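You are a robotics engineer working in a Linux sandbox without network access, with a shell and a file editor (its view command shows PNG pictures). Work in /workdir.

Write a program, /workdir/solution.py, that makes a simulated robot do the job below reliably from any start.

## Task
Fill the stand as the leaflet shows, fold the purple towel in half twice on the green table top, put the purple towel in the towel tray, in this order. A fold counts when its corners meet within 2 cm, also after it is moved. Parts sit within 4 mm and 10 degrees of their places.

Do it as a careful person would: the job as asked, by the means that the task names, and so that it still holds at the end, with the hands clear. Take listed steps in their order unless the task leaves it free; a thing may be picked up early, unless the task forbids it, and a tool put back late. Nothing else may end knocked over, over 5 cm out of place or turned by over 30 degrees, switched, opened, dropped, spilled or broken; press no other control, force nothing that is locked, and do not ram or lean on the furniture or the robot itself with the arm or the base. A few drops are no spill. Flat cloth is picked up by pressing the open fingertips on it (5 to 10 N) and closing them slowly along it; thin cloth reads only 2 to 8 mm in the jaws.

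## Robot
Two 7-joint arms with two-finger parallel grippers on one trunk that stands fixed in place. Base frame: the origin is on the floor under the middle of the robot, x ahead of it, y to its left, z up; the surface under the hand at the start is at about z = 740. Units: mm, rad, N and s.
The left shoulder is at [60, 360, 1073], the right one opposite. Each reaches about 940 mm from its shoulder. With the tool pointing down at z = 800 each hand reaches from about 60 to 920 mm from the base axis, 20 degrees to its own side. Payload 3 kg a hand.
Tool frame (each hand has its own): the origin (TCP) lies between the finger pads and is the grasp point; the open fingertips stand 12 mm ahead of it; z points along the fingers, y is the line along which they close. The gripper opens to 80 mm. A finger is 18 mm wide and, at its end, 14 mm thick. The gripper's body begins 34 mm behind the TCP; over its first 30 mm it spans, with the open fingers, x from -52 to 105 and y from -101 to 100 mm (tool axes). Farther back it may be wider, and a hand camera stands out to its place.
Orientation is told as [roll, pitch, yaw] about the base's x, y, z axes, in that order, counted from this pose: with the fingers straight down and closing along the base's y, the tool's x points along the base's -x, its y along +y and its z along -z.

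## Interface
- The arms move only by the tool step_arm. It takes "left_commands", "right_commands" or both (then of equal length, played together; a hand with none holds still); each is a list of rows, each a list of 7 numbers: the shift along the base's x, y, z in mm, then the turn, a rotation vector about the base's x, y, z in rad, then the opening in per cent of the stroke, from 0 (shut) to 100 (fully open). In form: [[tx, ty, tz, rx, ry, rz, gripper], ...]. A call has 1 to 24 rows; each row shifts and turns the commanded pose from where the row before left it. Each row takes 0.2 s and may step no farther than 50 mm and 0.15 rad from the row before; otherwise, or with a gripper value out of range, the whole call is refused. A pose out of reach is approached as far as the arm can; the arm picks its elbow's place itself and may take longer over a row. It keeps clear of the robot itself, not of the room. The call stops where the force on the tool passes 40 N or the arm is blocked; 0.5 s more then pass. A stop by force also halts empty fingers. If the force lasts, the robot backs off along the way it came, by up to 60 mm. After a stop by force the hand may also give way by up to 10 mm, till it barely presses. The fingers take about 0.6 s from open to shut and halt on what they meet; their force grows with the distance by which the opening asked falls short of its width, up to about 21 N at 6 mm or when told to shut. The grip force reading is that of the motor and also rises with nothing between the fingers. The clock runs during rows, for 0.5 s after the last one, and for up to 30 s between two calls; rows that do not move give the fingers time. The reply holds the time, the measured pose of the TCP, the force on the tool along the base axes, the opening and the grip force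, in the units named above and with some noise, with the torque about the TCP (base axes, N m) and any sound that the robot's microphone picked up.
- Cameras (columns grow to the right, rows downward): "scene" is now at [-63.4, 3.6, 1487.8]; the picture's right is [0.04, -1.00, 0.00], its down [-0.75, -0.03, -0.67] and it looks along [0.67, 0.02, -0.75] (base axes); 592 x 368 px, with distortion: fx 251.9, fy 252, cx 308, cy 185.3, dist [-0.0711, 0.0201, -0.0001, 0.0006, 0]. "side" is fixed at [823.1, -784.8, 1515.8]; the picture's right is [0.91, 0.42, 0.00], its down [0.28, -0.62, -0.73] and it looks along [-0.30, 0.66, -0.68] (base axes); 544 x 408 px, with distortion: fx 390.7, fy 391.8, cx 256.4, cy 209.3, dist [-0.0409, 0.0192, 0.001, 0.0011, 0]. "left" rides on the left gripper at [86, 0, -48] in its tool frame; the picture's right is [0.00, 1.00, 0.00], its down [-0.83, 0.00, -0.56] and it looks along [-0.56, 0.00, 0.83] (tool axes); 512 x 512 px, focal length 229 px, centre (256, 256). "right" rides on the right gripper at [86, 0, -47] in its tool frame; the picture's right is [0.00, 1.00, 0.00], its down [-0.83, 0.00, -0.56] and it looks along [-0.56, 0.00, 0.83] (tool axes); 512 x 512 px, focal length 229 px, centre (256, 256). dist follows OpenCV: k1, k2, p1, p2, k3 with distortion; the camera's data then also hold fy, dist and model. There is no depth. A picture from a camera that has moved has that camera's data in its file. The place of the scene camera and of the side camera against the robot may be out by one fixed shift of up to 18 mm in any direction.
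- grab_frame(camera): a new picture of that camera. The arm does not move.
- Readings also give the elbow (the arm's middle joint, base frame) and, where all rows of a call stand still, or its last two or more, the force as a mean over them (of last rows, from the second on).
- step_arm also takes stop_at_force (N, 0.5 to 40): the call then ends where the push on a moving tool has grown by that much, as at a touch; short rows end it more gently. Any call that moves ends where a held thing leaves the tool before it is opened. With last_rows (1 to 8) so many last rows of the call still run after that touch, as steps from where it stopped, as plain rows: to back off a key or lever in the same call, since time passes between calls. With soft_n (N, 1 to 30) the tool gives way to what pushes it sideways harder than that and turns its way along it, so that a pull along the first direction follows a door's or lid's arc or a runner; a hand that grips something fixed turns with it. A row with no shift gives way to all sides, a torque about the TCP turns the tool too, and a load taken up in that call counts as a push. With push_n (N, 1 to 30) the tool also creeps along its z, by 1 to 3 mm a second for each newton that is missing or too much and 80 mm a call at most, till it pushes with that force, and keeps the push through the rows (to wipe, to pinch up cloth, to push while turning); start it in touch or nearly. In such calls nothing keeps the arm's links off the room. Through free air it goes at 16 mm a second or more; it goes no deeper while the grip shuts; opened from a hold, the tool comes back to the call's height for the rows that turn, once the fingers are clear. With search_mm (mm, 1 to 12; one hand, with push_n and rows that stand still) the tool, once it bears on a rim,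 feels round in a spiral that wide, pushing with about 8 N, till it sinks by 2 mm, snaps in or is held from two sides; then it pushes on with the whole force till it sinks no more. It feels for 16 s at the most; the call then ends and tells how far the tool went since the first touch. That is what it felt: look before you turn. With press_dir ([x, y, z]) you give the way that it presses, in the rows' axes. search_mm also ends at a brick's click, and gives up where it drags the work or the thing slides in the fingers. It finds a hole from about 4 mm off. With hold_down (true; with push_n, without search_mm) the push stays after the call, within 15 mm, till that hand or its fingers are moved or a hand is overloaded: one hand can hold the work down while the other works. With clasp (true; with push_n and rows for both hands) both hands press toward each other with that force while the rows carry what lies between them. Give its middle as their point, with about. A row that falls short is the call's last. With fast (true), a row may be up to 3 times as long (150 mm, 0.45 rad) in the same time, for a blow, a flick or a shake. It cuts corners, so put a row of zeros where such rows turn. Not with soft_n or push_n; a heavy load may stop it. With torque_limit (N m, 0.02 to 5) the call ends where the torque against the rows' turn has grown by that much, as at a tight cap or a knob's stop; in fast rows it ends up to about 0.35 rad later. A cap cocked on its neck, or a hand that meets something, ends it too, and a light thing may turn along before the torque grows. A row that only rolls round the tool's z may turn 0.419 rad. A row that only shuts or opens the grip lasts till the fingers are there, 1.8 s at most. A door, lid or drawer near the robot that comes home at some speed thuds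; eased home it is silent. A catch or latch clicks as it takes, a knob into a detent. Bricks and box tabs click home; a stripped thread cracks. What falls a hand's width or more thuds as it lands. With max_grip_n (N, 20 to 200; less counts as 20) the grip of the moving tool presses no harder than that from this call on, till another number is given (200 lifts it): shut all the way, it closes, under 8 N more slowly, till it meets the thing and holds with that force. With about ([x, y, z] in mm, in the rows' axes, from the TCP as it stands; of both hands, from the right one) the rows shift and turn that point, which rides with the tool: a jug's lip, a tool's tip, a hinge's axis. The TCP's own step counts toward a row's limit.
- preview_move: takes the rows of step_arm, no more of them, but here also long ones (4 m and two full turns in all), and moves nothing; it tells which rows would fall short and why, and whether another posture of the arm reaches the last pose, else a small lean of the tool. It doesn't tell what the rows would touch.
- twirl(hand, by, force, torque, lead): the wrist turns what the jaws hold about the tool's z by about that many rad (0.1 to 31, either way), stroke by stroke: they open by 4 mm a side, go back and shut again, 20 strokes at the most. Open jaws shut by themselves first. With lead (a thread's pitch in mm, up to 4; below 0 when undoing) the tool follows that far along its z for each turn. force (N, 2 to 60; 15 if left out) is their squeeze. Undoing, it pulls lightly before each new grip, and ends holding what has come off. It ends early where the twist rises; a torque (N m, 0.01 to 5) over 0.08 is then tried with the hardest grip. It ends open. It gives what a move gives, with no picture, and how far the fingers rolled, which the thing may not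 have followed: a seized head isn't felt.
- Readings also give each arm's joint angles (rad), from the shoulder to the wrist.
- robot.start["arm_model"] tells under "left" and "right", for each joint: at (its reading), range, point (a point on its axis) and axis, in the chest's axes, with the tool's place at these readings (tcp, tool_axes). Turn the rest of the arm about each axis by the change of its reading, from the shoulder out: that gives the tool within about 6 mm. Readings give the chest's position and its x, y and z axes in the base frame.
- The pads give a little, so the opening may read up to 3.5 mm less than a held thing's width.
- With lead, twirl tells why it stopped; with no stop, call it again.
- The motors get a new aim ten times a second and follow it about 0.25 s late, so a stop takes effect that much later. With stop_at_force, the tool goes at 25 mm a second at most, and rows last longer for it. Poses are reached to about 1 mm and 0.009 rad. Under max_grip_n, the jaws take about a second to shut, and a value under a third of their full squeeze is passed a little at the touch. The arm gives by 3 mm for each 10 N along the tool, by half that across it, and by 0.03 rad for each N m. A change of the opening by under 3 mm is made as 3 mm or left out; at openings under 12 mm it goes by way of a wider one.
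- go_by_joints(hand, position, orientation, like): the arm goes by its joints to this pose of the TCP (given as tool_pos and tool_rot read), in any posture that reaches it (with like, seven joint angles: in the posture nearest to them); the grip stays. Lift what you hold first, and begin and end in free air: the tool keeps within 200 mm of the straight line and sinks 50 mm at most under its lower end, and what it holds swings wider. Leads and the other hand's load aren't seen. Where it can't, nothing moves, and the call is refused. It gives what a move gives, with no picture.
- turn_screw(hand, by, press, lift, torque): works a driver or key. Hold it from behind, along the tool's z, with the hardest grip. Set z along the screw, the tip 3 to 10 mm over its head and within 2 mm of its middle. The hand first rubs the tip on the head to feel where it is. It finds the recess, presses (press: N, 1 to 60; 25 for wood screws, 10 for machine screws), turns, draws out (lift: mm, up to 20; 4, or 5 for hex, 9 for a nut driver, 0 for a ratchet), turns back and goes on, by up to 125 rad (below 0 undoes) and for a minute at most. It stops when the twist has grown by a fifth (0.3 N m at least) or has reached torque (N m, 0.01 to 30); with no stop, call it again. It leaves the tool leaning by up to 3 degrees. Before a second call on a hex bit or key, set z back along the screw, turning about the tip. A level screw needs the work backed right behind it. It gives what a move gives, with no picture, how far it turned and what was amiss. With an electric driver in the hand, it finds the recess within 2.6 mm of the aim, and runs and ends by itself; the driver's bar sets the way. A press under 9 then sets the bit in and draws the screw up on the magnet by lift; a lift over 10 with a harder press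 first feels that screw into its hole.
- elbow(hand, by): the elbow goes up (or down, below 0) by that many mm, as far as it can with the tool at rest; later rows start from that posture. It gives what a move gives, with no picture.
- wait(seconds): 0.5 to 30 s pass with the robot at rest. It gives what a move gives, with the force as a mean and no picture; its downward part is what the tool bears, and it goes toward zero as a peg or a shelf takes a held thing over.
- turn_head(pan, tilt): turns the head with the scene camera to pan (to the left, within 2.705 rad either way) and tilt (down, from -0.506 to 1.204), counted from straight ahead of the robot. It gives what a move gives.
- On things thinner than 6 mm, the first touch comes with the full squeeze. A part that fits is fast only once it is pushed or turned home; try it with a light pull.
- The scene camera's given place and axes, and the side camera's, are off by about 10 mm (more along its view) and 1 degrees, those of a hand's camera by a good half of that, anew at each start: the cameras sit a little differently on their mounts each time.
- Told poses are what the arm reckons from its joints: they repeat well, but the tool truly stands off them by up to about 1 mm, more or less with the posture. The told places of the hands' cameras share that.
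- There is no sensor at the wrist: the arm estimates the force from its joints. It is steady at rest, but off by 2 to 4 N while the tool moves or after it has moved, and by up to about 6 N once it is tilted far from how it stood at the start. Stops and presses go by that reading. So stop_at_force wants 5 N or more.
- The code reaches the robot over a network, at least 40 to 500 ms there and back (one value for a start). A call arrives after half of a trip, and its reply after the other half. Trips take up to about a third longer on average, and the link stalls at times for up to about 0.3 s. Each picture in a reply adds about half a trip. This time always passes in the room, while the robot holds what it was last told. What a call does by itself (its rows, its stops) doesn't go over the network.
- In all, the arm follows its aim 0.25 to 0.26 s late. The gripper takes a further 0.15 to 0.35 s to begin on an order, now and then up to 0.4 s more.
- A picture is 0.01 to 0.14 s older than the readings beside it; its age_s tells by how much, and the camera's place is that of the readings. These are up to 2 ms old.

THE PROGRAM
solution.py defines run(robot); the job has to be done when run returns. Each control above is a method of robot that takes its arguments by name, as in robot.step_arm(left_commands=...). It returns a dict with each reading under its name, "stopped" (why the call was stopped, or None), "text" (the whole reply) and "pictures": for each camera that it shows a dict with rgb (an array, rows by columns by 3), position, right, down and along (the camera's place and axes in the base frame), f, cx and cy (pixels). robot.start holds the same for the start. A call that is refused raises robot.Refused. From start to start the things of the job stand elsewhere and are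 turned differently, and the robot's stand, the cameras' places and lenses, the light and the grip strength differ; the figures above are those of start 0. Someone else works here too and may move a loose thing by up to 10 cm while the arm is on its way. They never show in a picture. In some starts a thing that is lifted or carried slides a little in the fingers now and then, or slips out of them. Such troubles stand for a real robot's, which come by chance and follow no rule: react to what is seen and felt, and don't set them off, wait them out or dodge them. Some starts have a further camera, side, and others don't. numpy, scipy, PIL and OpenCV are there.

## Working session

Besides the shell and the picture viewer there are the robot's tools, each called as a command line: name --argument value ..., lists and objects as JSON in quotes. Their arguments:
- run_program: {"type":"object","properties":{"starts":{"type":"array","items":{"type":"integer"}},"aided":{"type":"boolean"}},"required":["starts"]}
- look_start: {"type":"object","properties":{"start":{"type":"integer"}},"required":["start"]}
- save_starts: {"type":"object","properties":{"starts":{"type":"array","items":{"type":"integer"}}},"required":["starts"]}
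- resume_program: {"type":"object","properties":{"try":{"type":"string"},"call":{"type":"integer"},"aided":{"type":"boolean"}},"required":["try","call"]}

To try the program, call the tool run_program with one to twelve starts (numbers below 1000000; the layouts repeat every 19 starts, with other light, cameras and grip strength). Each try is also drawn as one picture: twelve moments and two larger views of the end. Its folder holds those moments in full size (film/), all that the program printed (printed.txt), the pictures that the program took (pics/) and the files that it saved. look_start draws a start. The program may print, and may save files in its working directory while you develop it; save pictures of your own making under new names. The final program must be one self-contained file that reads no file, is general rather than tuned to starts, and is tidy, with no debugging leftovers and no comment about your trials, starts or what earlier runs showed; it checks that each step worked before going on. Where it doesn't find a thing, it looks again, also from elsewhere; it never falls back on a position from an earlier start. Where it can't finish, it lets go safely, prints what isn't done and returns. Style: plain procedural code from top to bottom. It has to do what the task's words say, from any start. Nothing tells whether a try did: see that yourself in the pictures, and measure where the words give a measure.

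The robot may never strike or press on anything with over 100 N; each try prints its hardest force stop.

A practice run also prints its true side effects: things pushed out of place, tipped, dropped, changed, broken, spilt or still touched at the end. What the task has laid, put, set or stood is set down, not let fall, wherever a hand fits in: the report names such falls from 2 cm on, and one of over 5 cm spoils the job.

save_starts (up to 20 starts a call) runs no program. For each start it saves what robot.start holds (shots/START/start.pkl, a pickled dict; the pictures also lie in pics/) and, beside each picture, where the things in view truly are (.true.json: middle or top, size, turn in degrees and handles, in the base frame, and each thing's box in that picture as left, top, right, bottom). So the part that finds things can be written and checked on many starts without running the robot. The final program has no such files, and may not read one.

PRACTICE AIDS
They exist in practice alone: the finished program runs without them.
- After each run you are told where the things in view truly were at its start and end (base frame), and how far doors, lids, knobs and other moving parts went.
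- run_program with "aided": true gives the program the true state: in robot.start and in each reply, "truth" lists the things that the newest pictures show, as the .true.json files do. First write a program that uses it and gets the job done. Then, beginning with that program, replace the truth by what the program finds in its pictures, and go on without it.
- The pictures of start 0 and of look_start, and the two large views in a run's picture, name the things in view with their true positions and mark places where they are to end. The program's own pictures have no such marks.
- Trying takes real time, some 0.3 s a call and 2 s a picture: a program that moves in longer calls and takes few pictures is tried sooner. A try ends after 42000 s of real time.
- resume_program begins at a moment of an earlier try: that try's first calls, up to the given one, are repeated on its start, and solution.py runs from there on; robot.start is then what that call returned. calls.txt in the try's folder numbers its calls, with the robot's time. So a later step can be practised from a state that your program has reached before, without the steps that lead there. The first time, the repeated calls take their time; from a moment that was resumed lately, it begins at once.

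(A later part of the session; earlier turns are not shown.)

View /workdir/v/a.png

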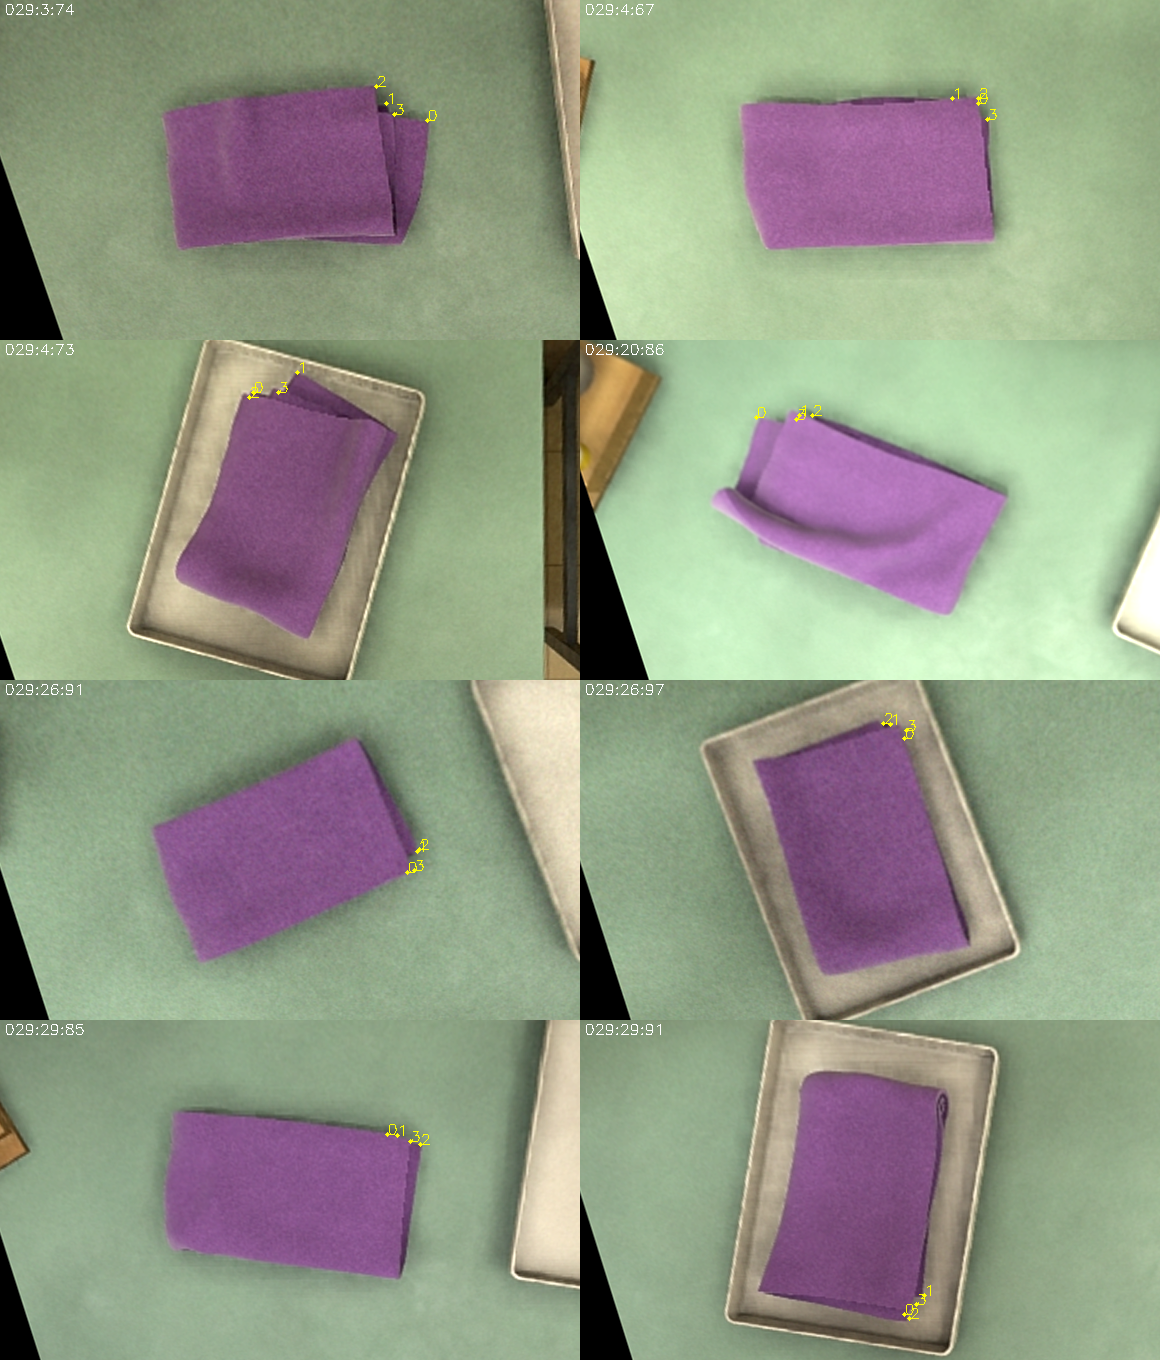

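```bash
cd /workdir
for i in 3 4 20 26 29; do echo == $i; awk '/> fold_crosswise/{on=1} on; /< fold_crosswise/{exit}' runs/029_start$i/log.txt | grep "push_n\|TOWEL\|pic" | sed -e 's/  */ /g' -e "s/'//g" | cut -c1-130; done
```

```text
== 3
[224] 375/1579 . 5 {push_n: 8} r [489.8, 1.6, 758.3] [ 0.01 -0.01 0. ] F[-1.4, -0.1, 7.5] g77.0 
[225] 386/1671 . 21 {push_n: 8} r [490.3, 0.8, 759.4] [ 0.01 -0.01 0. ] F[-1.3, -1.4, 9.3] g9.1 
[228] 391/1729 pic 71 right
[228] 391/1729 TOWEL [[548, -227, 753], [554, -199, 768], [573, -249, 812], [548, -241, 790]] open 0.09 top 994.0
[230] 396/1782 pic 72 right
[230] 396/1782 TOWEL [[544, -144, 743], [561, -103, 743], [578, -93, 754], [550, -111, 761]] open 0.26 top 812.0
== 4
[204] 412/1936 . 5 {push_n: 8} r [497.6, -1.3, 759.2] [ 0.03 -0. 0. ] F[-2.0, 0.0, 7.4] g76.7 
[205] 417/1975 . 21 {push_n: 8} r [497.7, -1.1, 759.4] [ 0.03 -0. 0. ] F[0.0, 0.0, 7.1] g8.9 
[208] 423/2028 pic 64 right
[208] 423/2028 TOWEL [[570, -217, 770], [572, -205, 772], [572, -250, 793], [554, -220, 773]] open 0.08 top 989.0
[210] 428/2073 pic 65 right
[210] 428/2073 TOWEL [[571, -127, 744], [575, -101, 743], [576, -127, 751], [555, -137, 746]] open 0.25 top 806.0
== 20
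[296] 617/2774 . 5 {push_n: 8} l [440.9, 111.9, 759.3] [-0.37 0. -0. ] F[-2.2, -0.2, 8.1] g77.1 
[297] 623/2830 . 21 {push_n: 8} l [441.1, 111.5, 759.1] [-0.37 -0.01 -0. ] F[-0.6, -1.6, 7.6] g8.3 
[300] 629/2894 pic 83 left
[300] 629/2894 TOWEL [[567, 308, 746], [586, 314, 791], [576, 278, 774], [578, 300, 774]] open 0.08 top 989.0
[302] 634/2947 pic 84 left
[302] 634/2947 TOWEL [[548, 248, 743], [550, 205, 764], [550, 192, 743], [546, 208, 750]] open 0.26 top 804.0
== 26
[290] 532/3075 . 5 {push_n: 8} r [430.3, -66.3, 759.2] [ 0.45 0. -0. ] F[-2.5, -1.9, 7.5] g77.1 
[291] 539/3286 . 21 {push_n: 8} r [430.9, -65.5, 759.0] [ 0.44 -0.01 -0. ] F[-1.3, -0.3, 6.9] g10.3 
[294] 545/3384 pic 88 right
[294] 545/3384 TOWEL [[453, -261, 771], [470, -283, 771], [477, -298, 777], [467, -314, 795]] open 0.08 top 992.0
[296] 549/3438 pic 89 right
[296] 549/3438 TOWEL [[409, -198, 743], [430, -208, 746], [432, -210, 752], [411, -205, 764]] open 0.24 top 802.0
== 29
[263] 540/2694 . 5 {push_n: 8} r [429.6, -1.6, 759.2] [-0.1 -0. -0. ] F[-1.5, -0.7, 7.6] g77.3 
[264] 546/2757 . 21 {push_n: 8} r [429.3, -1.0, 759.0] [-0.09 -0.01 0. ] F[0.3, 0.0, 9.3] g9.6 
[267] 552/2835 pic 82 right
[267] 552/2835 TOWEL [[471, -223, 770], [473, -230, 774], [468, -240, 774], [469, -247, 792]] open 0.09 top 992.0
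[269] 558/2883 pic 83 right
[269] 558/2883 TOWEL [[487, -120, 743], [486, -130, 747], [477, -154, 743], [480, -143, 754]] open 0.25 top 803.0
```

```bash
cd /workdir && ls -la && wc -l src/*.py && cat build.sh
```

```text
total 240
drwxr-xr-x  9 agent agent  4096 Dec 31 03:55 .
drwxr-xr-x 22 root  root   4096 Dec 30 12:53 ..
-rwxr-xr-x  1 agent agent   177 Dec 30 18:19 build.sh
-rw-r--r--  1 agent agent  4265 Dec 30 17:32 cal1.py
-rw-r--r--  1 agent agent  2345 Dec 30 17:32 col.py
-rw-r--r--  1 agent agent  1392 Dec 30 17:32 dv.py
-rw-r--r--  1 agent agent  1779 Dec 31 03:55 ev.py
-rw-r--r--  1 agent agent  1827 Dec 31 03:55 fe.py
-rw-r--r--  1 agent agent   563 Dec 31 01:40 full.py
-rwxr-xr-x  1 agent agent   390 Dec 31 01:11 fv.sh
-rwxr-xr-x  1 agent agent   232 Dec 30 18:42 lg.sh
-rw-r--r--  1 agent agent  4423 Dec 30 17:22 lib0.py
-rw-r--r--  1 agent agent  1616 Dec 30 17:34 m1.py
-rw-r--r--  1 agent agent  1358 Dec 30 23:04 mkstate.py
-rw-r--r--  1 agent agent   612 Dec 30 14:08 mont.py
-rw-r--r--  1 agent agent  2032 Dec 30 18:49 off.py
drwxr-xr-x  2 agent agent  4096 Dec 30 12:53 pics
-rw-r--r--  1 agent agent  1162 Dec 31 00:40 pv.py
drwxr-xr-x 54 agent agent  4096 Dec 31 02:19 runs
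-rw-r--r--  1 agent agent   578 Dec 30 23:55 seq.py
drwxr-xr-x 21 agent agent  4096 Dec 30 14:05 shots
-rwxr-xr-x  1 agent agent   181 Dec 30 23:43 sl.sh
-rw-r--r--  1 agent agent 79472 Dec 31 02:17 solution.py
drwxr-xr-x  2 agent agent  4096 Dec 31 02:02 src
drwxr-xr-x  2 agent agent  4096 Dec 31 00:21 src_old
drwxr-xr-x  3 agent agent  4096 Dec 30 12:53 start0
-rw-r--r--  1 agent agent  1248 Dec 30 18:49 t1.py
-rw-r--r--  1 agent agent   560 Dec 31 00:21 t2.py
-rw-r--r--  1 agent agent   650 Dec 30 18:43 t3.py
-rw-r--r--  1 agent agent   696 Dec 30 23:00 t4.py
-rw-r--r--  1 agent agent   881 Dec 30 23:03 t5.py
-rw-r--r--  1 agent agent  1911 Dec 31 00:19 t6.py
-rw-r--r--  1 agent agent  1071 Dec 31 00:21 t7.py
-rw-r--r--  1 agent agent  1721 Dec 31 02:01 t8.py
-rw-r--r--  1 agent agent  1898 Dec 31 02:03 t9.py
-rw-r--r--  1 agent agent  1621 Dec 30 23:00 tw.py
drwxr-xr-x  2 agent agent  4096 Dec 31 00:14 v
  100 src/dev.py
   11 src/exp.py
  219 src/p1_move.py
  335 src/p2_see.py
  408 src/p3_stand.py
  377 src/p4_spread.py
  153 src/p5_fold.py
   25 src/p9_run.py
   14 src/state.py
 1642 total
#!/bin/sh
cd /workdir; cat src/p[0-9]*.py "$@" > solution.py; python3 -c "import ast;ast.parse(open('solution.py').read())" && python3 -c "import solution" && wc -l solution.py
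```

```bash
cd /workdir && cat src/p0*.py src/p1*.py
```

```text
"""Fill the guest stand, fold the purple towel twice and lay it in the towel tray.

Lengths are in mm and angles in rad, in the robot's base frame. A tool pose is
[x, y, z, yaw, pitch, roll]; the place of a thing on the table is [x, y, yaw].
"""
from itertools import permutations
from types import SimpleNamespace

import cv2
import numpy as np
from scipy.ndimage import binary_dilation, binary_fill_holes, gaussian_filter1d, map_coordinates, minimum_filter1d
from scipy.optimize import least_squares
from scipy.spatial.transform import Rotation

TABLE = 740.0
HANDS = ("left", "right")
SIDE = {"left": 1, "right": -1}
OTHER = {"left": "right", "right": "left"}
TOOL_DOWN = np.diag([-1.0, 1.0, -1.0])
CAMERA_IN_TOOL = np.array([86.0, 0.0, -48.0])
STROKE = 80.0
TRAVEL = TABLE + 135


class Unfinished(Exception):
    """A step could not be done."""


# ---------------------------------------------------------------- geometry

def unit(vector):
    return vector / max(np.linalg.norm(vector), 1e-9)


def heading(angle):
    return np.array([np.cos(angle), np.sin(angle)])


def bearing(vector):
    return float(np.arctan2(vector[1], vector[0]))


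def near_angle(angle, reference, period=2 * np.pi):
    """The angle, shifted by whole periods to lie nearest to the reference."""
    return reference + (angle - reference + period / 2) % period - period / 2


def turned(points, yaw):
    """Points (2-D or 3-D) turned about the vertical."""
    points = np.array(points, float)
    cos, sin = np.cos(yaw), np.sin(yaw)
    points[..., :2] = points[..., :2] @ np.array([[cos, sin], [-sin, cos]])
    return points


def placed(points, place):
    """Points of a thing's own frame, in the base frame when it stands at the place."""
    points = turned(points, place[2])
    points[..., :2] += place[:2]
    return points


def at_height(points, z):
    points = np.asarray(points, float)
    return np.concatenate([points, np.full(points.shape[:-1] + (1,), z)], axis=-1)


def lattice(*axes):
    return np.stack(np.meshgrid(*axes, indexing="ij"), axis=-1).reshape(-1, len(axes)).astype(float)


def pose_at(xy, z, yaw, pitch=0.0, roll=0.0):
    return np.array([xy[0], xy[1], z, yaw, pitch, roll], float)


def raised(pose, by):
    return pose + np.array([0, 0, by, 0, 0, 0])


def shifted(pose, by):
    return pose + np.r_[by, 0, 0, 0, 0]


def at_level(pose, z):
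    return raised(pose, z - pose[2])


def tool_axes(pose):
    return Rotation.from_euler("xyz", pose[[5, 4, 3]]).as_matrix() @ TOOL_DOWN


# ---------------------------------------------------------------- the arms

def shoulder(hand):
    return np.array([60.0, 360.0 * SIDE[hand], 1073.0])


def middle_yaw(hand, xy):
    """The tool's yaw with the last joint in the middle of its range."""
    return bearing(xy[:2] - shoulder(hand)[:2]) - SIDE[hand] * np.pi / 4


def wrist_yaw(hand, xy, yaw):
    return near_angle(yaw, middle_yaw(hand, xy))


def reach_margin(hand, pose):
    """How far the wrist is from being stretched out or folded up; below 0 is out of reach."""
    along = tool_axes(pose)[:, 2]
    back = shoulder(hand) - (pose[:3] - 207 * along)
    distance = np.hypot(back @ along, np.linalg.norm(back - (back @ along) * along) - 88)
    return min(712 - distance, distance - 215)


def tool_pose(bot, hand):
    roll, pitch, yaw = bot.reply[hand + "_tool_rot"]
    last_joint = bot.reply[hand + "_joint angles"][6]
    position = np.array(bot.reply[hand + "_tool_pos"], float)
    expected = middle_yaw(hand, position) + SIDE[hand] * (last_joint + np.pi / 4)
    return np.r_[position, near_angle(yaw, expected), pitch, roll]


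def finger_gap(bot, hand):
    return bot.reply[hand + "_finger_gap"]


def rows_along(start, poses, openings):
    """The rows of step_arm that lead from the start through the poses."""
    rows = []
    for pose, opening in zip(poses, openings):
        turn = Rotation.from_matrix(tool_axes(pose) @ tool_axes(start).T).as_rotvec()
        rows.append([float(v) for v in (*(pose[:3] - start[:3]), *turn, 100 * opening / STROKE)])
        start = pose
    return rows


def send(bot, rows, **options):
    """Play each hand's rows; tells whether all of them ran."""
    count = len(next(iter(rows.values())))
    for hand in rows:
        bot.opening[hand] = rows[hand][-1][6] * STROKE / 100
    for first in range(0, count, 24):
        commands = {hand + "_commands": rows[hand][first:first + 24] for hand in rows}
        bot.reply = bot.robot.step_arm(**commands, **options)
        if bot.reply["stopped"]:
            return False
    return True


def move(bot, ways, step=45.0, opening=None, **options):
    """Lead each hand in `ways` through its pose or poses, starting and ending gently."""
    ways = {hand: np.vstack([tool_pose(bot, hand), way]) for hand, way in ways.items()}
    legs = np.max([np.maximum(np.linalg.norm(np.diff(way[:, :3], axis=0), axis=1) / step,
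                              np.linalg.norm(np.diff(way[:, 3:], axis=0), axis=1) / 0.125)
                   for way in ways.values()], axis=0)
    marks = np.r_[0, np.cumsum(legs + 1e-6)]
    if marks[-1] > 2.1:
        speeds = np.r_[0.35, 0.7, np.ones(int(np.ceil(marks[-1] - 2.1))), 0.7, 0.35]
    else:
        speeds = np.ones(int(np.ceil(marks[-1])))
    times = np.cumsum(speeds) / speeds.sum() * marks[-1]
    rows = {}
    for hand, way in ways.items():
        poses = np.array([np.interp(times, marks, column) for column in way.T]).T
        gap = bot.opening[hand] if opening is None else opening
        rows[hand] = rows_along(way[0], poses, [gap] * len(poses))
    return send(bot, rows, **options)


def set_fingers(bot, hands, openings, **options):
    rows = [[0.0] * 6 + [100 * float(opening) / STROKE] for opening in openings]
    return send(bot, {hand: rows for hand in hands}, **options)


def arrived(bot, hand, pose, within=4.0):
    now = tool_pose(bot, hand)
    return np.linalg.norm(now[:3] - pose[:3]) < within and np.abs(now[3:] - pose[3:]).max() < 0.05


def can_follow(bot, ways):
    """Asks the robot whether the hands can go through their poses from where they are."""
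    commands = {}
    for hand, way in ways.items():
        way = np.vstack([tool_pose(bot, hand), way])
        poses = [a + (b - a) * share for a, b in zip(way, way[1:]) for share in (0.34, 0.67, 1.0)]
        commands[hand + "_commands"] = rows_along(way[0], poses, [bot.opening[hand]] * len(poses))
    try:
        return "fall short" not in bot.robot.preview_move(**commands)["text"]
    except bot.robot.Refused:
        return False


def rest_pose(hand):
    return pose_at((360, 540 * SIDE[hand]), 1090, 0.0)


def travel(bot, goals, level=TRAVEL, opening=None):
    """Take empty hands up, across and down to their goals; a hand in the other's way goes first."""
    for hand in goals if len(goals) == 2 else ():
        if SIDE[hand] * (tool_pose(bot, hand)[1] - goals[OTHER[hand]][1]) < 200:
            travel(bot, {hand: at_level(goals[hand], max(goals[hand][2], level))}, level, opening)
    ways = {}
    for hand, goal in goals.items():
        now = tool_pose(bot, hand)
        ways[hand] = [at_level(now, max(now[2], level)), at_level(goal, max(goal[2], level)), goal]
    move(bot, ways, opening=opening)
    for hand, goal in goals.items():
        if not arrived(bot, hand, goal):
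            move(bot, {hand: ways[hand][1:]})
    return all(arrived(bot, hand, goal) for hand, goal in goals.items())


def park(bot, hands):
    """Take empty hands out of the way."""
    goals = {hand: rest_pose(hand) for hand in hands if not arrived(bot, hand, rest_pose(hand))}
    if goals:
        travel(bot, goals)

cat: 'src/p0*.py': No such file or directory
```

```bash
cd /workdir && cat src/p2_see.py
```

```text
# ---------------------------------------------------------------- pictures

# A pixel's tone is log(red / green), log(blue / green) and log(green), counted from the table's.
GREEN, WHITE, WOOD, PINK, PURPLE, ORANGE, YELLOW, BLUE, GREY = (1 << bit for bit in range(9))
PALETTE = {GREEN: (0.0, 0.0), WHITE: (0.17, 0.07), WOOD: (0.38, -0.30), PINK: (0.45, 0.15),
           PURPLE: (0.45, 0.48), ORANGE: (0.74, -0.64), YELLOW: (0.29, -0.90), BLUE: (-0.32, 0.48)}
ANY = 511
# Mixes of red, green and blue that grow across an edge.
BRIGHTER, DARKER, LESS_RED, LESS_PALE = (0.6, 0.4, 0.0), (-0.7, -0.3, 0.0), (-1.0, 1.0, 0.0), (0.0, -0.5, -0.5)


def read_picture(bot, hand, picture):
    rgb = cv2.GaussianBlur(np.asarray(picture["rgb"], np.float32), (0, 0), 0.7)
    logs = np.log(rgb + 6)
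    tone = np.dstack([logs[..., 0] - logs[..., 1], logs[..., 2] - logs[..., 1], logs[..., 1]])
    sparse = tone[::4, ::4].reshape(-1, 3)
    green = sparse[(sparse[:, 0] < 0) & (sparse[:, 0] - sparse[:, 1] < 0.3) & (sparse[:, 1] < -0.05)
                   & (sparse[:, 0] + sparse[:, 1] < -0.24) & (sparse[:, 2] > 3.8)]
    if len(green) > 600:
        bot.table_tone[hand] = np.median(green, axis=0)
    tone -= bot.table_tone[hand]
    distances = [(tone[..., 0] - a) ** 2 + (tone[..., 1] - b) ** 2 for a, b in PALETTE.values()]
    colour = np.array(list(PALETTE), np.uint16)[np.argmin(distances, axis=0)]
    colour[(colour == WHITE) & (tone[..., 2] < -0.35)] = GREY
    pose, half_gap = tool_pose(bot, hand), finger_gap(bot, hand) / 2
    own_outline = np.array([(12, half_gap, 15), (-10, half_gap - 3, 12), (25, 0, -34)]) @ tool_axes(pose).T + pose[:3]
    view = SimpleNamespace(hand=hand, rgb=rgb, tone=tone, colour=colour, focal=float(picture["f"]),
                           centre=np.array([picture["cx"], picture["cy"]], float) - 0.5, own_outline=own_outline,
                           told_origin=np.array(picture["position"], float),
                           told_axes=np.array([picture[k] for k in ("right", "down", "along")], float))
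    return correct_view(view, bot.mount_error[hand])


def correct_view(view, error):
    """Apply the mount error of the camera: a shift in mm and a turn in mrad, in its own axes."""
    view.origin = view.told_origin + error[:3] @ view.told_axes
    view.axes = Rotation.from_rotvec(error[3:] / 1000).as_matrix() @ view.told_axes
    return view


def look(bot, hand):
    return read_picture(bot, hand, bot.robot.grab_frame(camera=hand)["pictures"][hand])


def project(view, points):
    local = (points - view.origin) @ view.axes.T
    return view.focal * local[..., :2] / np.maximum(local[..., 2:], 1e-3) + view.centre


def in_sight(view, pixels):
    """Which pixels lie in the picture, clear of the hand's own fingers and body."""
    fingertip, pad, body = project(view, view.own_outline)
    aside = np.abs(pixels[..., 0] - view.centre[0])
    last_row = np.where(aside < pad[0] - view.centre[0] - abs(body[0] - view.centre[0]),
                        min(body[1], 2 * view.centre[1] - 1), fingertip[1] - 4)
    return (aside < view.centre[0] - 1) & (pixels[..., 1] >= 1) & (pixels[..., 1] <= last_row)


def colours_at(view, points):
    """The colour seen toward each point; 0 where the point is not in sight."""
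    pixels = project(view, points)
    seen = in_sight(view, pixels)
    index = np.where(seen[..., None], pixels + 0.5, 0).astype(int)
    return view.colour[index[..., 1], index[..., 0]] * seen


def table_points(view, z=TABLE):
    """For each pixel, the x and y at which its ray comes down to this height."""
    rows, columns = np.indices(view.colour.shape)
    rays = at_height((np.dstack([columns, rows]) - view.centre) / view.focal, 1.0) @ view.axes
    return view.origin[:2] + rays[..., :2] * (z - view.origin[2]) / np.minimum(rays[..., 2:], -1e-3)


def viewpoint(target, yaw, pitch, distance, right=0.0, down=-0.2):
    """The tool pose whose camera has the target at this distance and place in the picture."""
    pose = pose_at((0, 0), 0, yaw, pitch)
    ray = unit(np.array([-0.56 - 0.83 * down, right, 0.83 - 0.56 * down]))
    pose[:3] = target - tool_axes(pose) @ (CAMERA_IN_TOOL + distance * ray)
    return pose


# ---------------------------------------------------------------- shapes of the things

def circle(radius, z, count, centre=(0, 0)):
    """Points of a level circle and their outward normals."""
    normals = at_height(heading(np.arange(count) * 2 * np.pi / count).T, 0)
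    return at_height(centre, TABLE + z) + radius * normals, normals


def rectangle(x0, x1, y0, y1, z, count, sides=range(4)):
    """Points on the sides of a level rectangle and their outward normals."""
    corners = np.array([(x1, y0), (x1, y1), (x0, y1), (x0, y0), (x1, y0)], float)
    shares = np.linspace(0.12, 0.88, count)[:, None]
    points = [corners[i] + shares * (corners[i + 1] - corners[i]) for i in sides]
    normals = [np.tile(heading(i * np.pi / 2), (count, 1)) for i in sides]
    return at_height(np.vstack(points), TABLE + z), at_height(np.vstack(normals), 0)


def facing_up(points):
    points = np.atleast_2d(np.array(points, float))
    return points, np.tile([0.0, 0.0, 1.0], (len(points), 1))


def surface(patches, turns=0.0):
    """A thing's look: points, normals and the colours they may show, and the turns to try."""
    return SimpleNamespace(points=np.vstack([p for (p, _), _ in patches]),
                           normals=np.vstack([n for (_, n), _ in patches]),
                           colours=np.concatenate([[c] * len(p) for (p, _), c in patches]).astype(np.uint16),
                           turns=np.atleast_1d(turns))


def outline(inner=(), outer=()):
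    """A thing's edges: points, normals and the mix that grows outward across each.

    An outer edge counts only where the wall under it is hidden.
    """
    pieces = [*inner, *outer]
    points = np.vstack([p for (p, _), _ in pieces])
    return SimpleNamespace(points=points, normals=np.vstack([n for (_, n), _ in pieces]),
                           mixes=np.vstack([[mix] * len(p) for (p, _), mix in pieces]),
                           inner=np.arange(len(points)) < sum(len(p) for (p, _), _ in inner))


def column(radius, height):
    """Points all over an upright cylinder."""
    return np.vstack([circle(radius, z, int(radius) + 4)[0] for z in np.arange(height, 0, -14)])


ALL_ROUND = np.arange(-np.pi, np.pi, np.pi / 24)
HALF_ROUND = ALL_ROUND[12:36]
STAND_TOP = TABLE + 22
STAND_FLOOR = TABLE + 6
BEAKER_HOLE = (0.0, 63.5)
BOTTLE_HOLES = {ORANGE: (-43.0, -6.5), BLUE: (0.0, -6.5), YELLOW: (43.0, -6.5)}
SOAP_DISH = (0.0, -65.3)

STAND = SimpleNamespace(
    name="stand",
    look=surface([(facing_up(lattice([0, -56, -28, 28, 56], [22, 30], [STAND_TOP])), WOOD),
                  (facing_up(lattice([-56, -38, 38, 56], [50, 70, 90], [STAND_TOP])), WOOD),
                  (facing_up(lattice([-56, -20, 20, 56], [-55, -72, -90], [STAND_FLOOR])), WOOD | PINK),
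                  (facing_up(circle(5, 17, 8, BOTTLE_HOLES[BLUE])[0]), BLUE | GREY | WHITE),
                  (facing_up(rectangle(-76, 76, -109, 109, 12, 7)[0]), ANY - WOOD)], ALL_ROUND),
    edges=outline(inner=[(circle(25.7, 22, 36, BEAKER_HOLE), BRIGHTER),
                         *((circle(14.4, 22, 20, hole), BRIGHTER) for hole in BOTTLE_HOLES.values()),
                         (rectangle(-34.4, 34.4, -88.8, -41.7, 14, 8), BRIGHTER)],
                  outer=[(rectangle(-64, 64, -34, 97.5, 22, 16, range(3)), LESS_RED)]),
    hull=np.vstack([lattice(np.linspace(-64, 64, 12), np.linspace(-34, 98, 12), [STAND_TOP]),
                    rectangle(-38, 38, -92, -38, 14, 9)[0], rectangle(-64, 64, -98, -34, 6, 12)[0]]))

TRAY_FLOOR = TABLE + 4
TRAY = SimpleNamespace(
    name="tray",
    look=surface([(facing_up(lattice([0, -60, 60], [0, -100, 100], [TRAY_FLOOR])), WHITE | GREY | PURPLE),
                  (facing_up(rectangle(-100, 100, -140, 140, 15, 8)[0]), WHITE | GREY),
                  (facing_up(rectangle(-122, 122, -162, 162, 15, 8)[0]), GREEN | PURPLE)], HALF_ROUND),
    edges=outline(outer=[(rectangle(-110, 110, -150, 150, 25, 30), DARKER)]),
    hull=np.vstack([rectangle(-110, 110, -150, 150, 25, 20)[0], lattice([-108, 108], [-148, 148], [TABLE + 25])]))


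def on_leaflet(across, up):
    """Points of the leaning leaflet, from the middle of its lower edge."""
    spots = lattice(across, up)
    return np.c_[0.47 * spots[:, 1], spots[:, 0], TABLE + 0.88 * spots[:, 1]]


LEAFLET = SimpleNamespace(
    name="leaflet",
    look=surface([(facing_up(on_leaflet(np.linspace(-200, 200, 20), [7])), WHITE),
                  (facing_up(on_leaflet([-202, 202], [20, 40, 70, 100, 140, 180, 230, 280])), WHITE),
                  (facing_up(lattice([-8], np.linspace(-200, 200, 20), [TABLE])), GREEN),
                  (facing_up(lattice([0, 5, 10], [-220, 220], [TABLE])), GREEN)], np.linspace(-0.5, 0.5, 11)),
    hull=np.vstack([on_leaflet(np.linspace(-212, 212, 29), np.linspace(0, 302, 21)),
                    lattice(np.linspace(0, 195, 14), [-212, 212], [TABLE + 5])]))


def round_part(name, hint, upright, lying, edges, hull, width, grip_height, seat):
    """A part that stands on a round foot. When it lies, its top points along its x."""
    height, radius = hull[:, 2].max() - TABLE, width / 2
    laid_hull = np.c_[hull[:, 2] - TABLE - height / 2, hull[:, 1], TABLE + radius - hull[:, 0]]
    return SimpleNamespace(
        name=name, hint=hint, seat=seat,
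        upright=SimpleNamespace(look=upright, edges=edges, hull=hull, height=height, grip_height=grip_height,
                                holds=[(0.0, 0.0, width)]),
        lying=SimpleNamespace(look=lying, edges=None, hull=laid_hull, height=width, grip_height=radius + 3.5,
                              holds=[(np.pi, height / 2 - grip_height, width), (0.0, 0.0, width)]))


def bottle(name, colour):
    cap = np.vstack([[0, 0, TABLE + 76], circle(5.5, 76, 8)[0]])
    hint = surface([(facing_up(circle(10, z, 6)[0]), colour) for z in (6, 13, 52)])
    upright = surface([(facing_up(cap), WHITE), (facing_up(circle(12, 56, 12)[0]), colour),
                       (circle(13.3, 8, 12), colour), (circle(13.3, 34, 8), WHITE | GREY),
                       (facing_up(circle(17, 76, 8)[0]), ANY - WHITE)])
    lying = surface([(facing_up(lattice([-6, 4, -14, 28, 35], [0, -5, 5], [TABLE + 23])), WHITE | GREY),
                     (facing_up(lattice([-35, -28, -22, 14, 18], [0, -8, 8], [TABLE + 24])), colour),
                     (facing_up(rectangle(-43, 43, -18, 18, 13, 4)[0]), ANY - colour - WHITE)], ALL_ROUND)
    return round_part(name, hint, upright, lying, outline(outer=[(circle(9, 76, 28), LESS_PALE)]),
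                      np.vstack([column(13.5, 60), circle(9, 76, 12)[0]]), 27.0, 50.0, BOTTLE_HOLES[colour])


def beaker():
    hint = surface([(facing_up(circle(radius, 35, 10)[0]), WHITE | GREY) for radius in (14, 21)])
    upright = surface([(facing_up(circle(24.2, 75, 20)[0]), WHITE), (facing_up(circle(9, 75, 8)[0]), GREY | GREEN),
                       (facing_up(circle(15, 75, 8)[0]), GREY | WHITE), (circle(25, 40, 8), WHITE | GREY),
                       (facing_up(circle(33, 75, 16)[0]), GREEN | GREY | PURPLE | WOOD)])
    lying = surface([(facing_up(lattice([0, -17, 17, -34, 34], [0, -15, 15], [TABLE + 46])), WHITE),
                     (facing_up(rectangle(-42, 42, -30, 30, 35, 5)[0]), GREEN | PURPLE | WOOD)], HALF_ROUND)
    edges = outline(inner=[(circle(22.8, 75, 36), BRIGHTER)], outer=[(circle(26.2, 75, 36), DARKER)])
    return round_part("beaker", hint, upright, lying, edges, column(25.7, 75), 51.0, 56.0, BEAKER_HOLE)


def soap():
    look = surface([(facing_up(lattice([0, -27, 27], [0, -16, 16], [TABLE + 22])), PINK),
                    (facing_up(rectangle(-28, 28, -17, 17, 22, 4)[0]), PINK),
                    (facing_up(rectangle(-39, 39, -28, 28, 11, 4)[0]), ANY - PINK)], HALF_ROUND)
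    holds = [(turn, offset, 64.0) for turn in (np.pi / 2, -np.pi / 2) for offset in (0.0, -7.0)]
    upright = SimpleNamespace(look=look, edges=outline(outer=[(rectangle(-32, 32, -21, 21, 18, 12), LESS_RED)]),
                              hull=lattice(np.linspace(-32, 32, 7), np.linspace(-21, 21, 5), [TABLE + 22]),
                              height=22.0, grip_height=23.0, holds=holds + [(0.0, 0.0, 42.0), (np.pi, 0.0, 42.0)])
    return SimpleNamespace(name="soap", hint=surface([(facing_up(circle(14, 20, 12)[0]), PINK)]), seat=SOAP_DISH,
                           upright=upright, lying=None)


def leaflet_parts():
    """The parts, in the order of the leaflet's steps."""
    return [beaker(), bottle("shampoo", ORANGE), bottle("bath foam", BLUE), bottle("lotion", YELLOW), soap()]


# ---------------------------------------------------------------- finding things

def likeness(views, shape, spots, yaw, lift=0.0):
    """For each spot, the share of the shape's points in sight that show their colour there."""
    normals = turned(shape.normals, yaw)
    points = turned(shape.points, yaw)[None] + at_height(spots, lift)[:, None]
    hits, seen = np.zeros(len(spots)), np.zeros(len(spots))
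    for view in views:
        colours = colours_at(view, points)
        colours[np.einsum("spk,pk->sp", view.origin - points, normals) <= 0] = 0
        hits += np.count_nonzero(colours & shape.colours, axis=1)
        seen += np.count_nonzero(colours, axis=1)
    return hits / np.maximum(seen, 0.6 * len(shape.points))


def find(views, shape, spots, spacing, lift=0.0):
    """The place among the spots where the shape fits the views best, and its likeness."""
    if len(shape.turns) > 1:
        middles = at_height(spots, shape.points[0, 2] + lift)
        spots = spots[np.any([colours_at(view, middles) > GREEN for view in views], axis=0)]
    if not len(spots):
        return np.zeros(3), 0.0
    scores = np.array([likeness(views, shape, spots, yaw, lift) for yaw in shape.turns])
    turn, spot = np.unravel_index(scores.argmax(), scores.shape)
    steps = np.linspace(-1.5, 1.5, 9)
    turns = shape.turns[turn] + (steps * 0.09 if len(shape.turns) > 1 else np.zeros(1))
    spots = spots[spot] + lattice(steps * spacing, steps * spacing)
    scores = np.array([likeness(views, shape, spots, yaw, lift) for yaw in turns])
    turn, spot = np.nonzero(scores >= scores.max() - 0.02)
    return np.r_[spots[spot].mean(axis=0), turns[turn].mean()], scores.max()


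def spots_round(xy, reach, spacing):
    steps = np.arange(-reach, reach + 1, spacing)
    return np.asarray(xy[:2]) + lattice(steps, steps)


def trace_edges(view, edges, place, reach, lift=0.0):
    """Where the edges show in the view: which were found, their pixels and normals there."""
    points = placed(edges.points, place) + [0, 0, lift]
    normals = turned(edges.normals, place[2])
    pixels = project(view, points)
    along = project(view, points + np.cross(normals, [0, 0, 1])) - pixels
    across = along[:, ::-1] * [-1, 1] / np.linalg.norm(along, axis=1, keepdims=True)
    across *= np.sign(np.sum((project(view, points + normals) - pixels) * across, axis=1, keepdims=True))
    offsets = np.arange(-reach - 1, reach + 1.01, 0.5)
    probes = pixels[:, None] + across[:, None] * offsets[:, None]
    values = sum(map_coordinates(view.rgb[..., k], [probes[..., 1], probes[..., 0]], order=1, mode="nearest")
                 * edges.mixes[:, k:k + 1] for k in range(3))
    slope = values[:, 2:] - values[:, :-2]
    peak = np.argmax(slope[:, 1:-1], axis=1) + 1
    before, best, after = (slope[np.arange(len(peak)), peak + k] for k in (-1, 0, 1))
    shift = offsets[peak + 1] + np.clip((before - after) / np.minimum(before - 2 * best + after, -1e-6), -2, 2) / 4
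    wall_hidden = np.sum((view.origin - points) * normals, axis=1) < 0
    found = (best > 3) & in_sight(view, pixels) & (edges.inner | wall_hidden)
    return found, (pixels + across * shift[:, None])[found], across[found]


def edge_errors(view, edges, place, lift, traced):
    found, pixels, across = traced
    return np.sum((project(view, placed(edges.points[found], place) + [0, 0, lift]) - pixels) * across, axis=1)


def fit_edges(view, edges, place, lift=0.0, loose_height=False):
    """The place refined on the edges in the view, the height shift, and the share of edges that agree."""
    guess = np.r_[place, lift]
    stiffness = np.array([0.01, 0.01, 0.5, 0.02 if loose_height else 100.0])
    for reach in (9, 6, 3, 2):
        traced = trace_edges(view, edges, guess[:3], reach, guess[3])
        if traced[0].sum() < 12:
            return place, lift, 0.0
        start = np.r_[guess[:3], lift]
        guess = least_squares(lambda v: np.r_[edge_errors(view, edges, v[:3], v[3], traced), (v - start) * stiffness],
                              guess, loss="cauchy", f_scale=reach / 5, x_scale=[1, 1, 0.01, 1]).x
    agree = np.abs(edge_errors(view, edges, guess[:3], guess[3], traced)) < 0.85
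    return guess[:3], guess[3], agree.sum() / len(edges.points)


def calibrate(bot, views, thing):
    """Find how a hand's camera truly sits, from its views of a thing; tells whether that worked."""
    def errors(values):
        misses = [edge_errors(correct_view(view, values[4:]), thing.edges, values[:3], values[3], edges)
                  for view, edges in traced]
        return np.concatenate(misses + [values[4:] * (0.06, 0.06, 0.02, 0.03, 0.03, 0.03), values[3:4]])

    values = np.r_[thing.place, np.zeros(7)]
    for lifts, reach in (((0, -10, 10, -20, 20), 32), ((0,), 8)):
        traced = []
        for view in views:
            rough = [(*find([view], thing.look, spots_round(values, reach, 8), 6, lift), lift) for lift in lifts]
            place, _, lift = max(rough, key=lambda found: found[1])
            place, lift, agree = fit_edges(view, thing.edges, place, lift, loose_height=True)
            place[2] = near_angle(place[2], thing.place[2], np.pi)
            if agree > 0.3:
                traced.append((view, trace_edges(view, thing.edges, place, 2, lift)))
        if len(traced) < 4:
            return False
        values = least_squares(errors, values, loss="soft_l1", f_scale=0.5).x
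        values = least_squares(errors, values, loss="cauchy", f_scale=0.4).x
        views = [correct_view(view, values[4:]) for view in views]
    if np.median(np.abs(errors(values))) > 0.35:
        return False
    thing.place, bot.mount_error[views[0].hand] = values[:3], values[4:]
    return True
```

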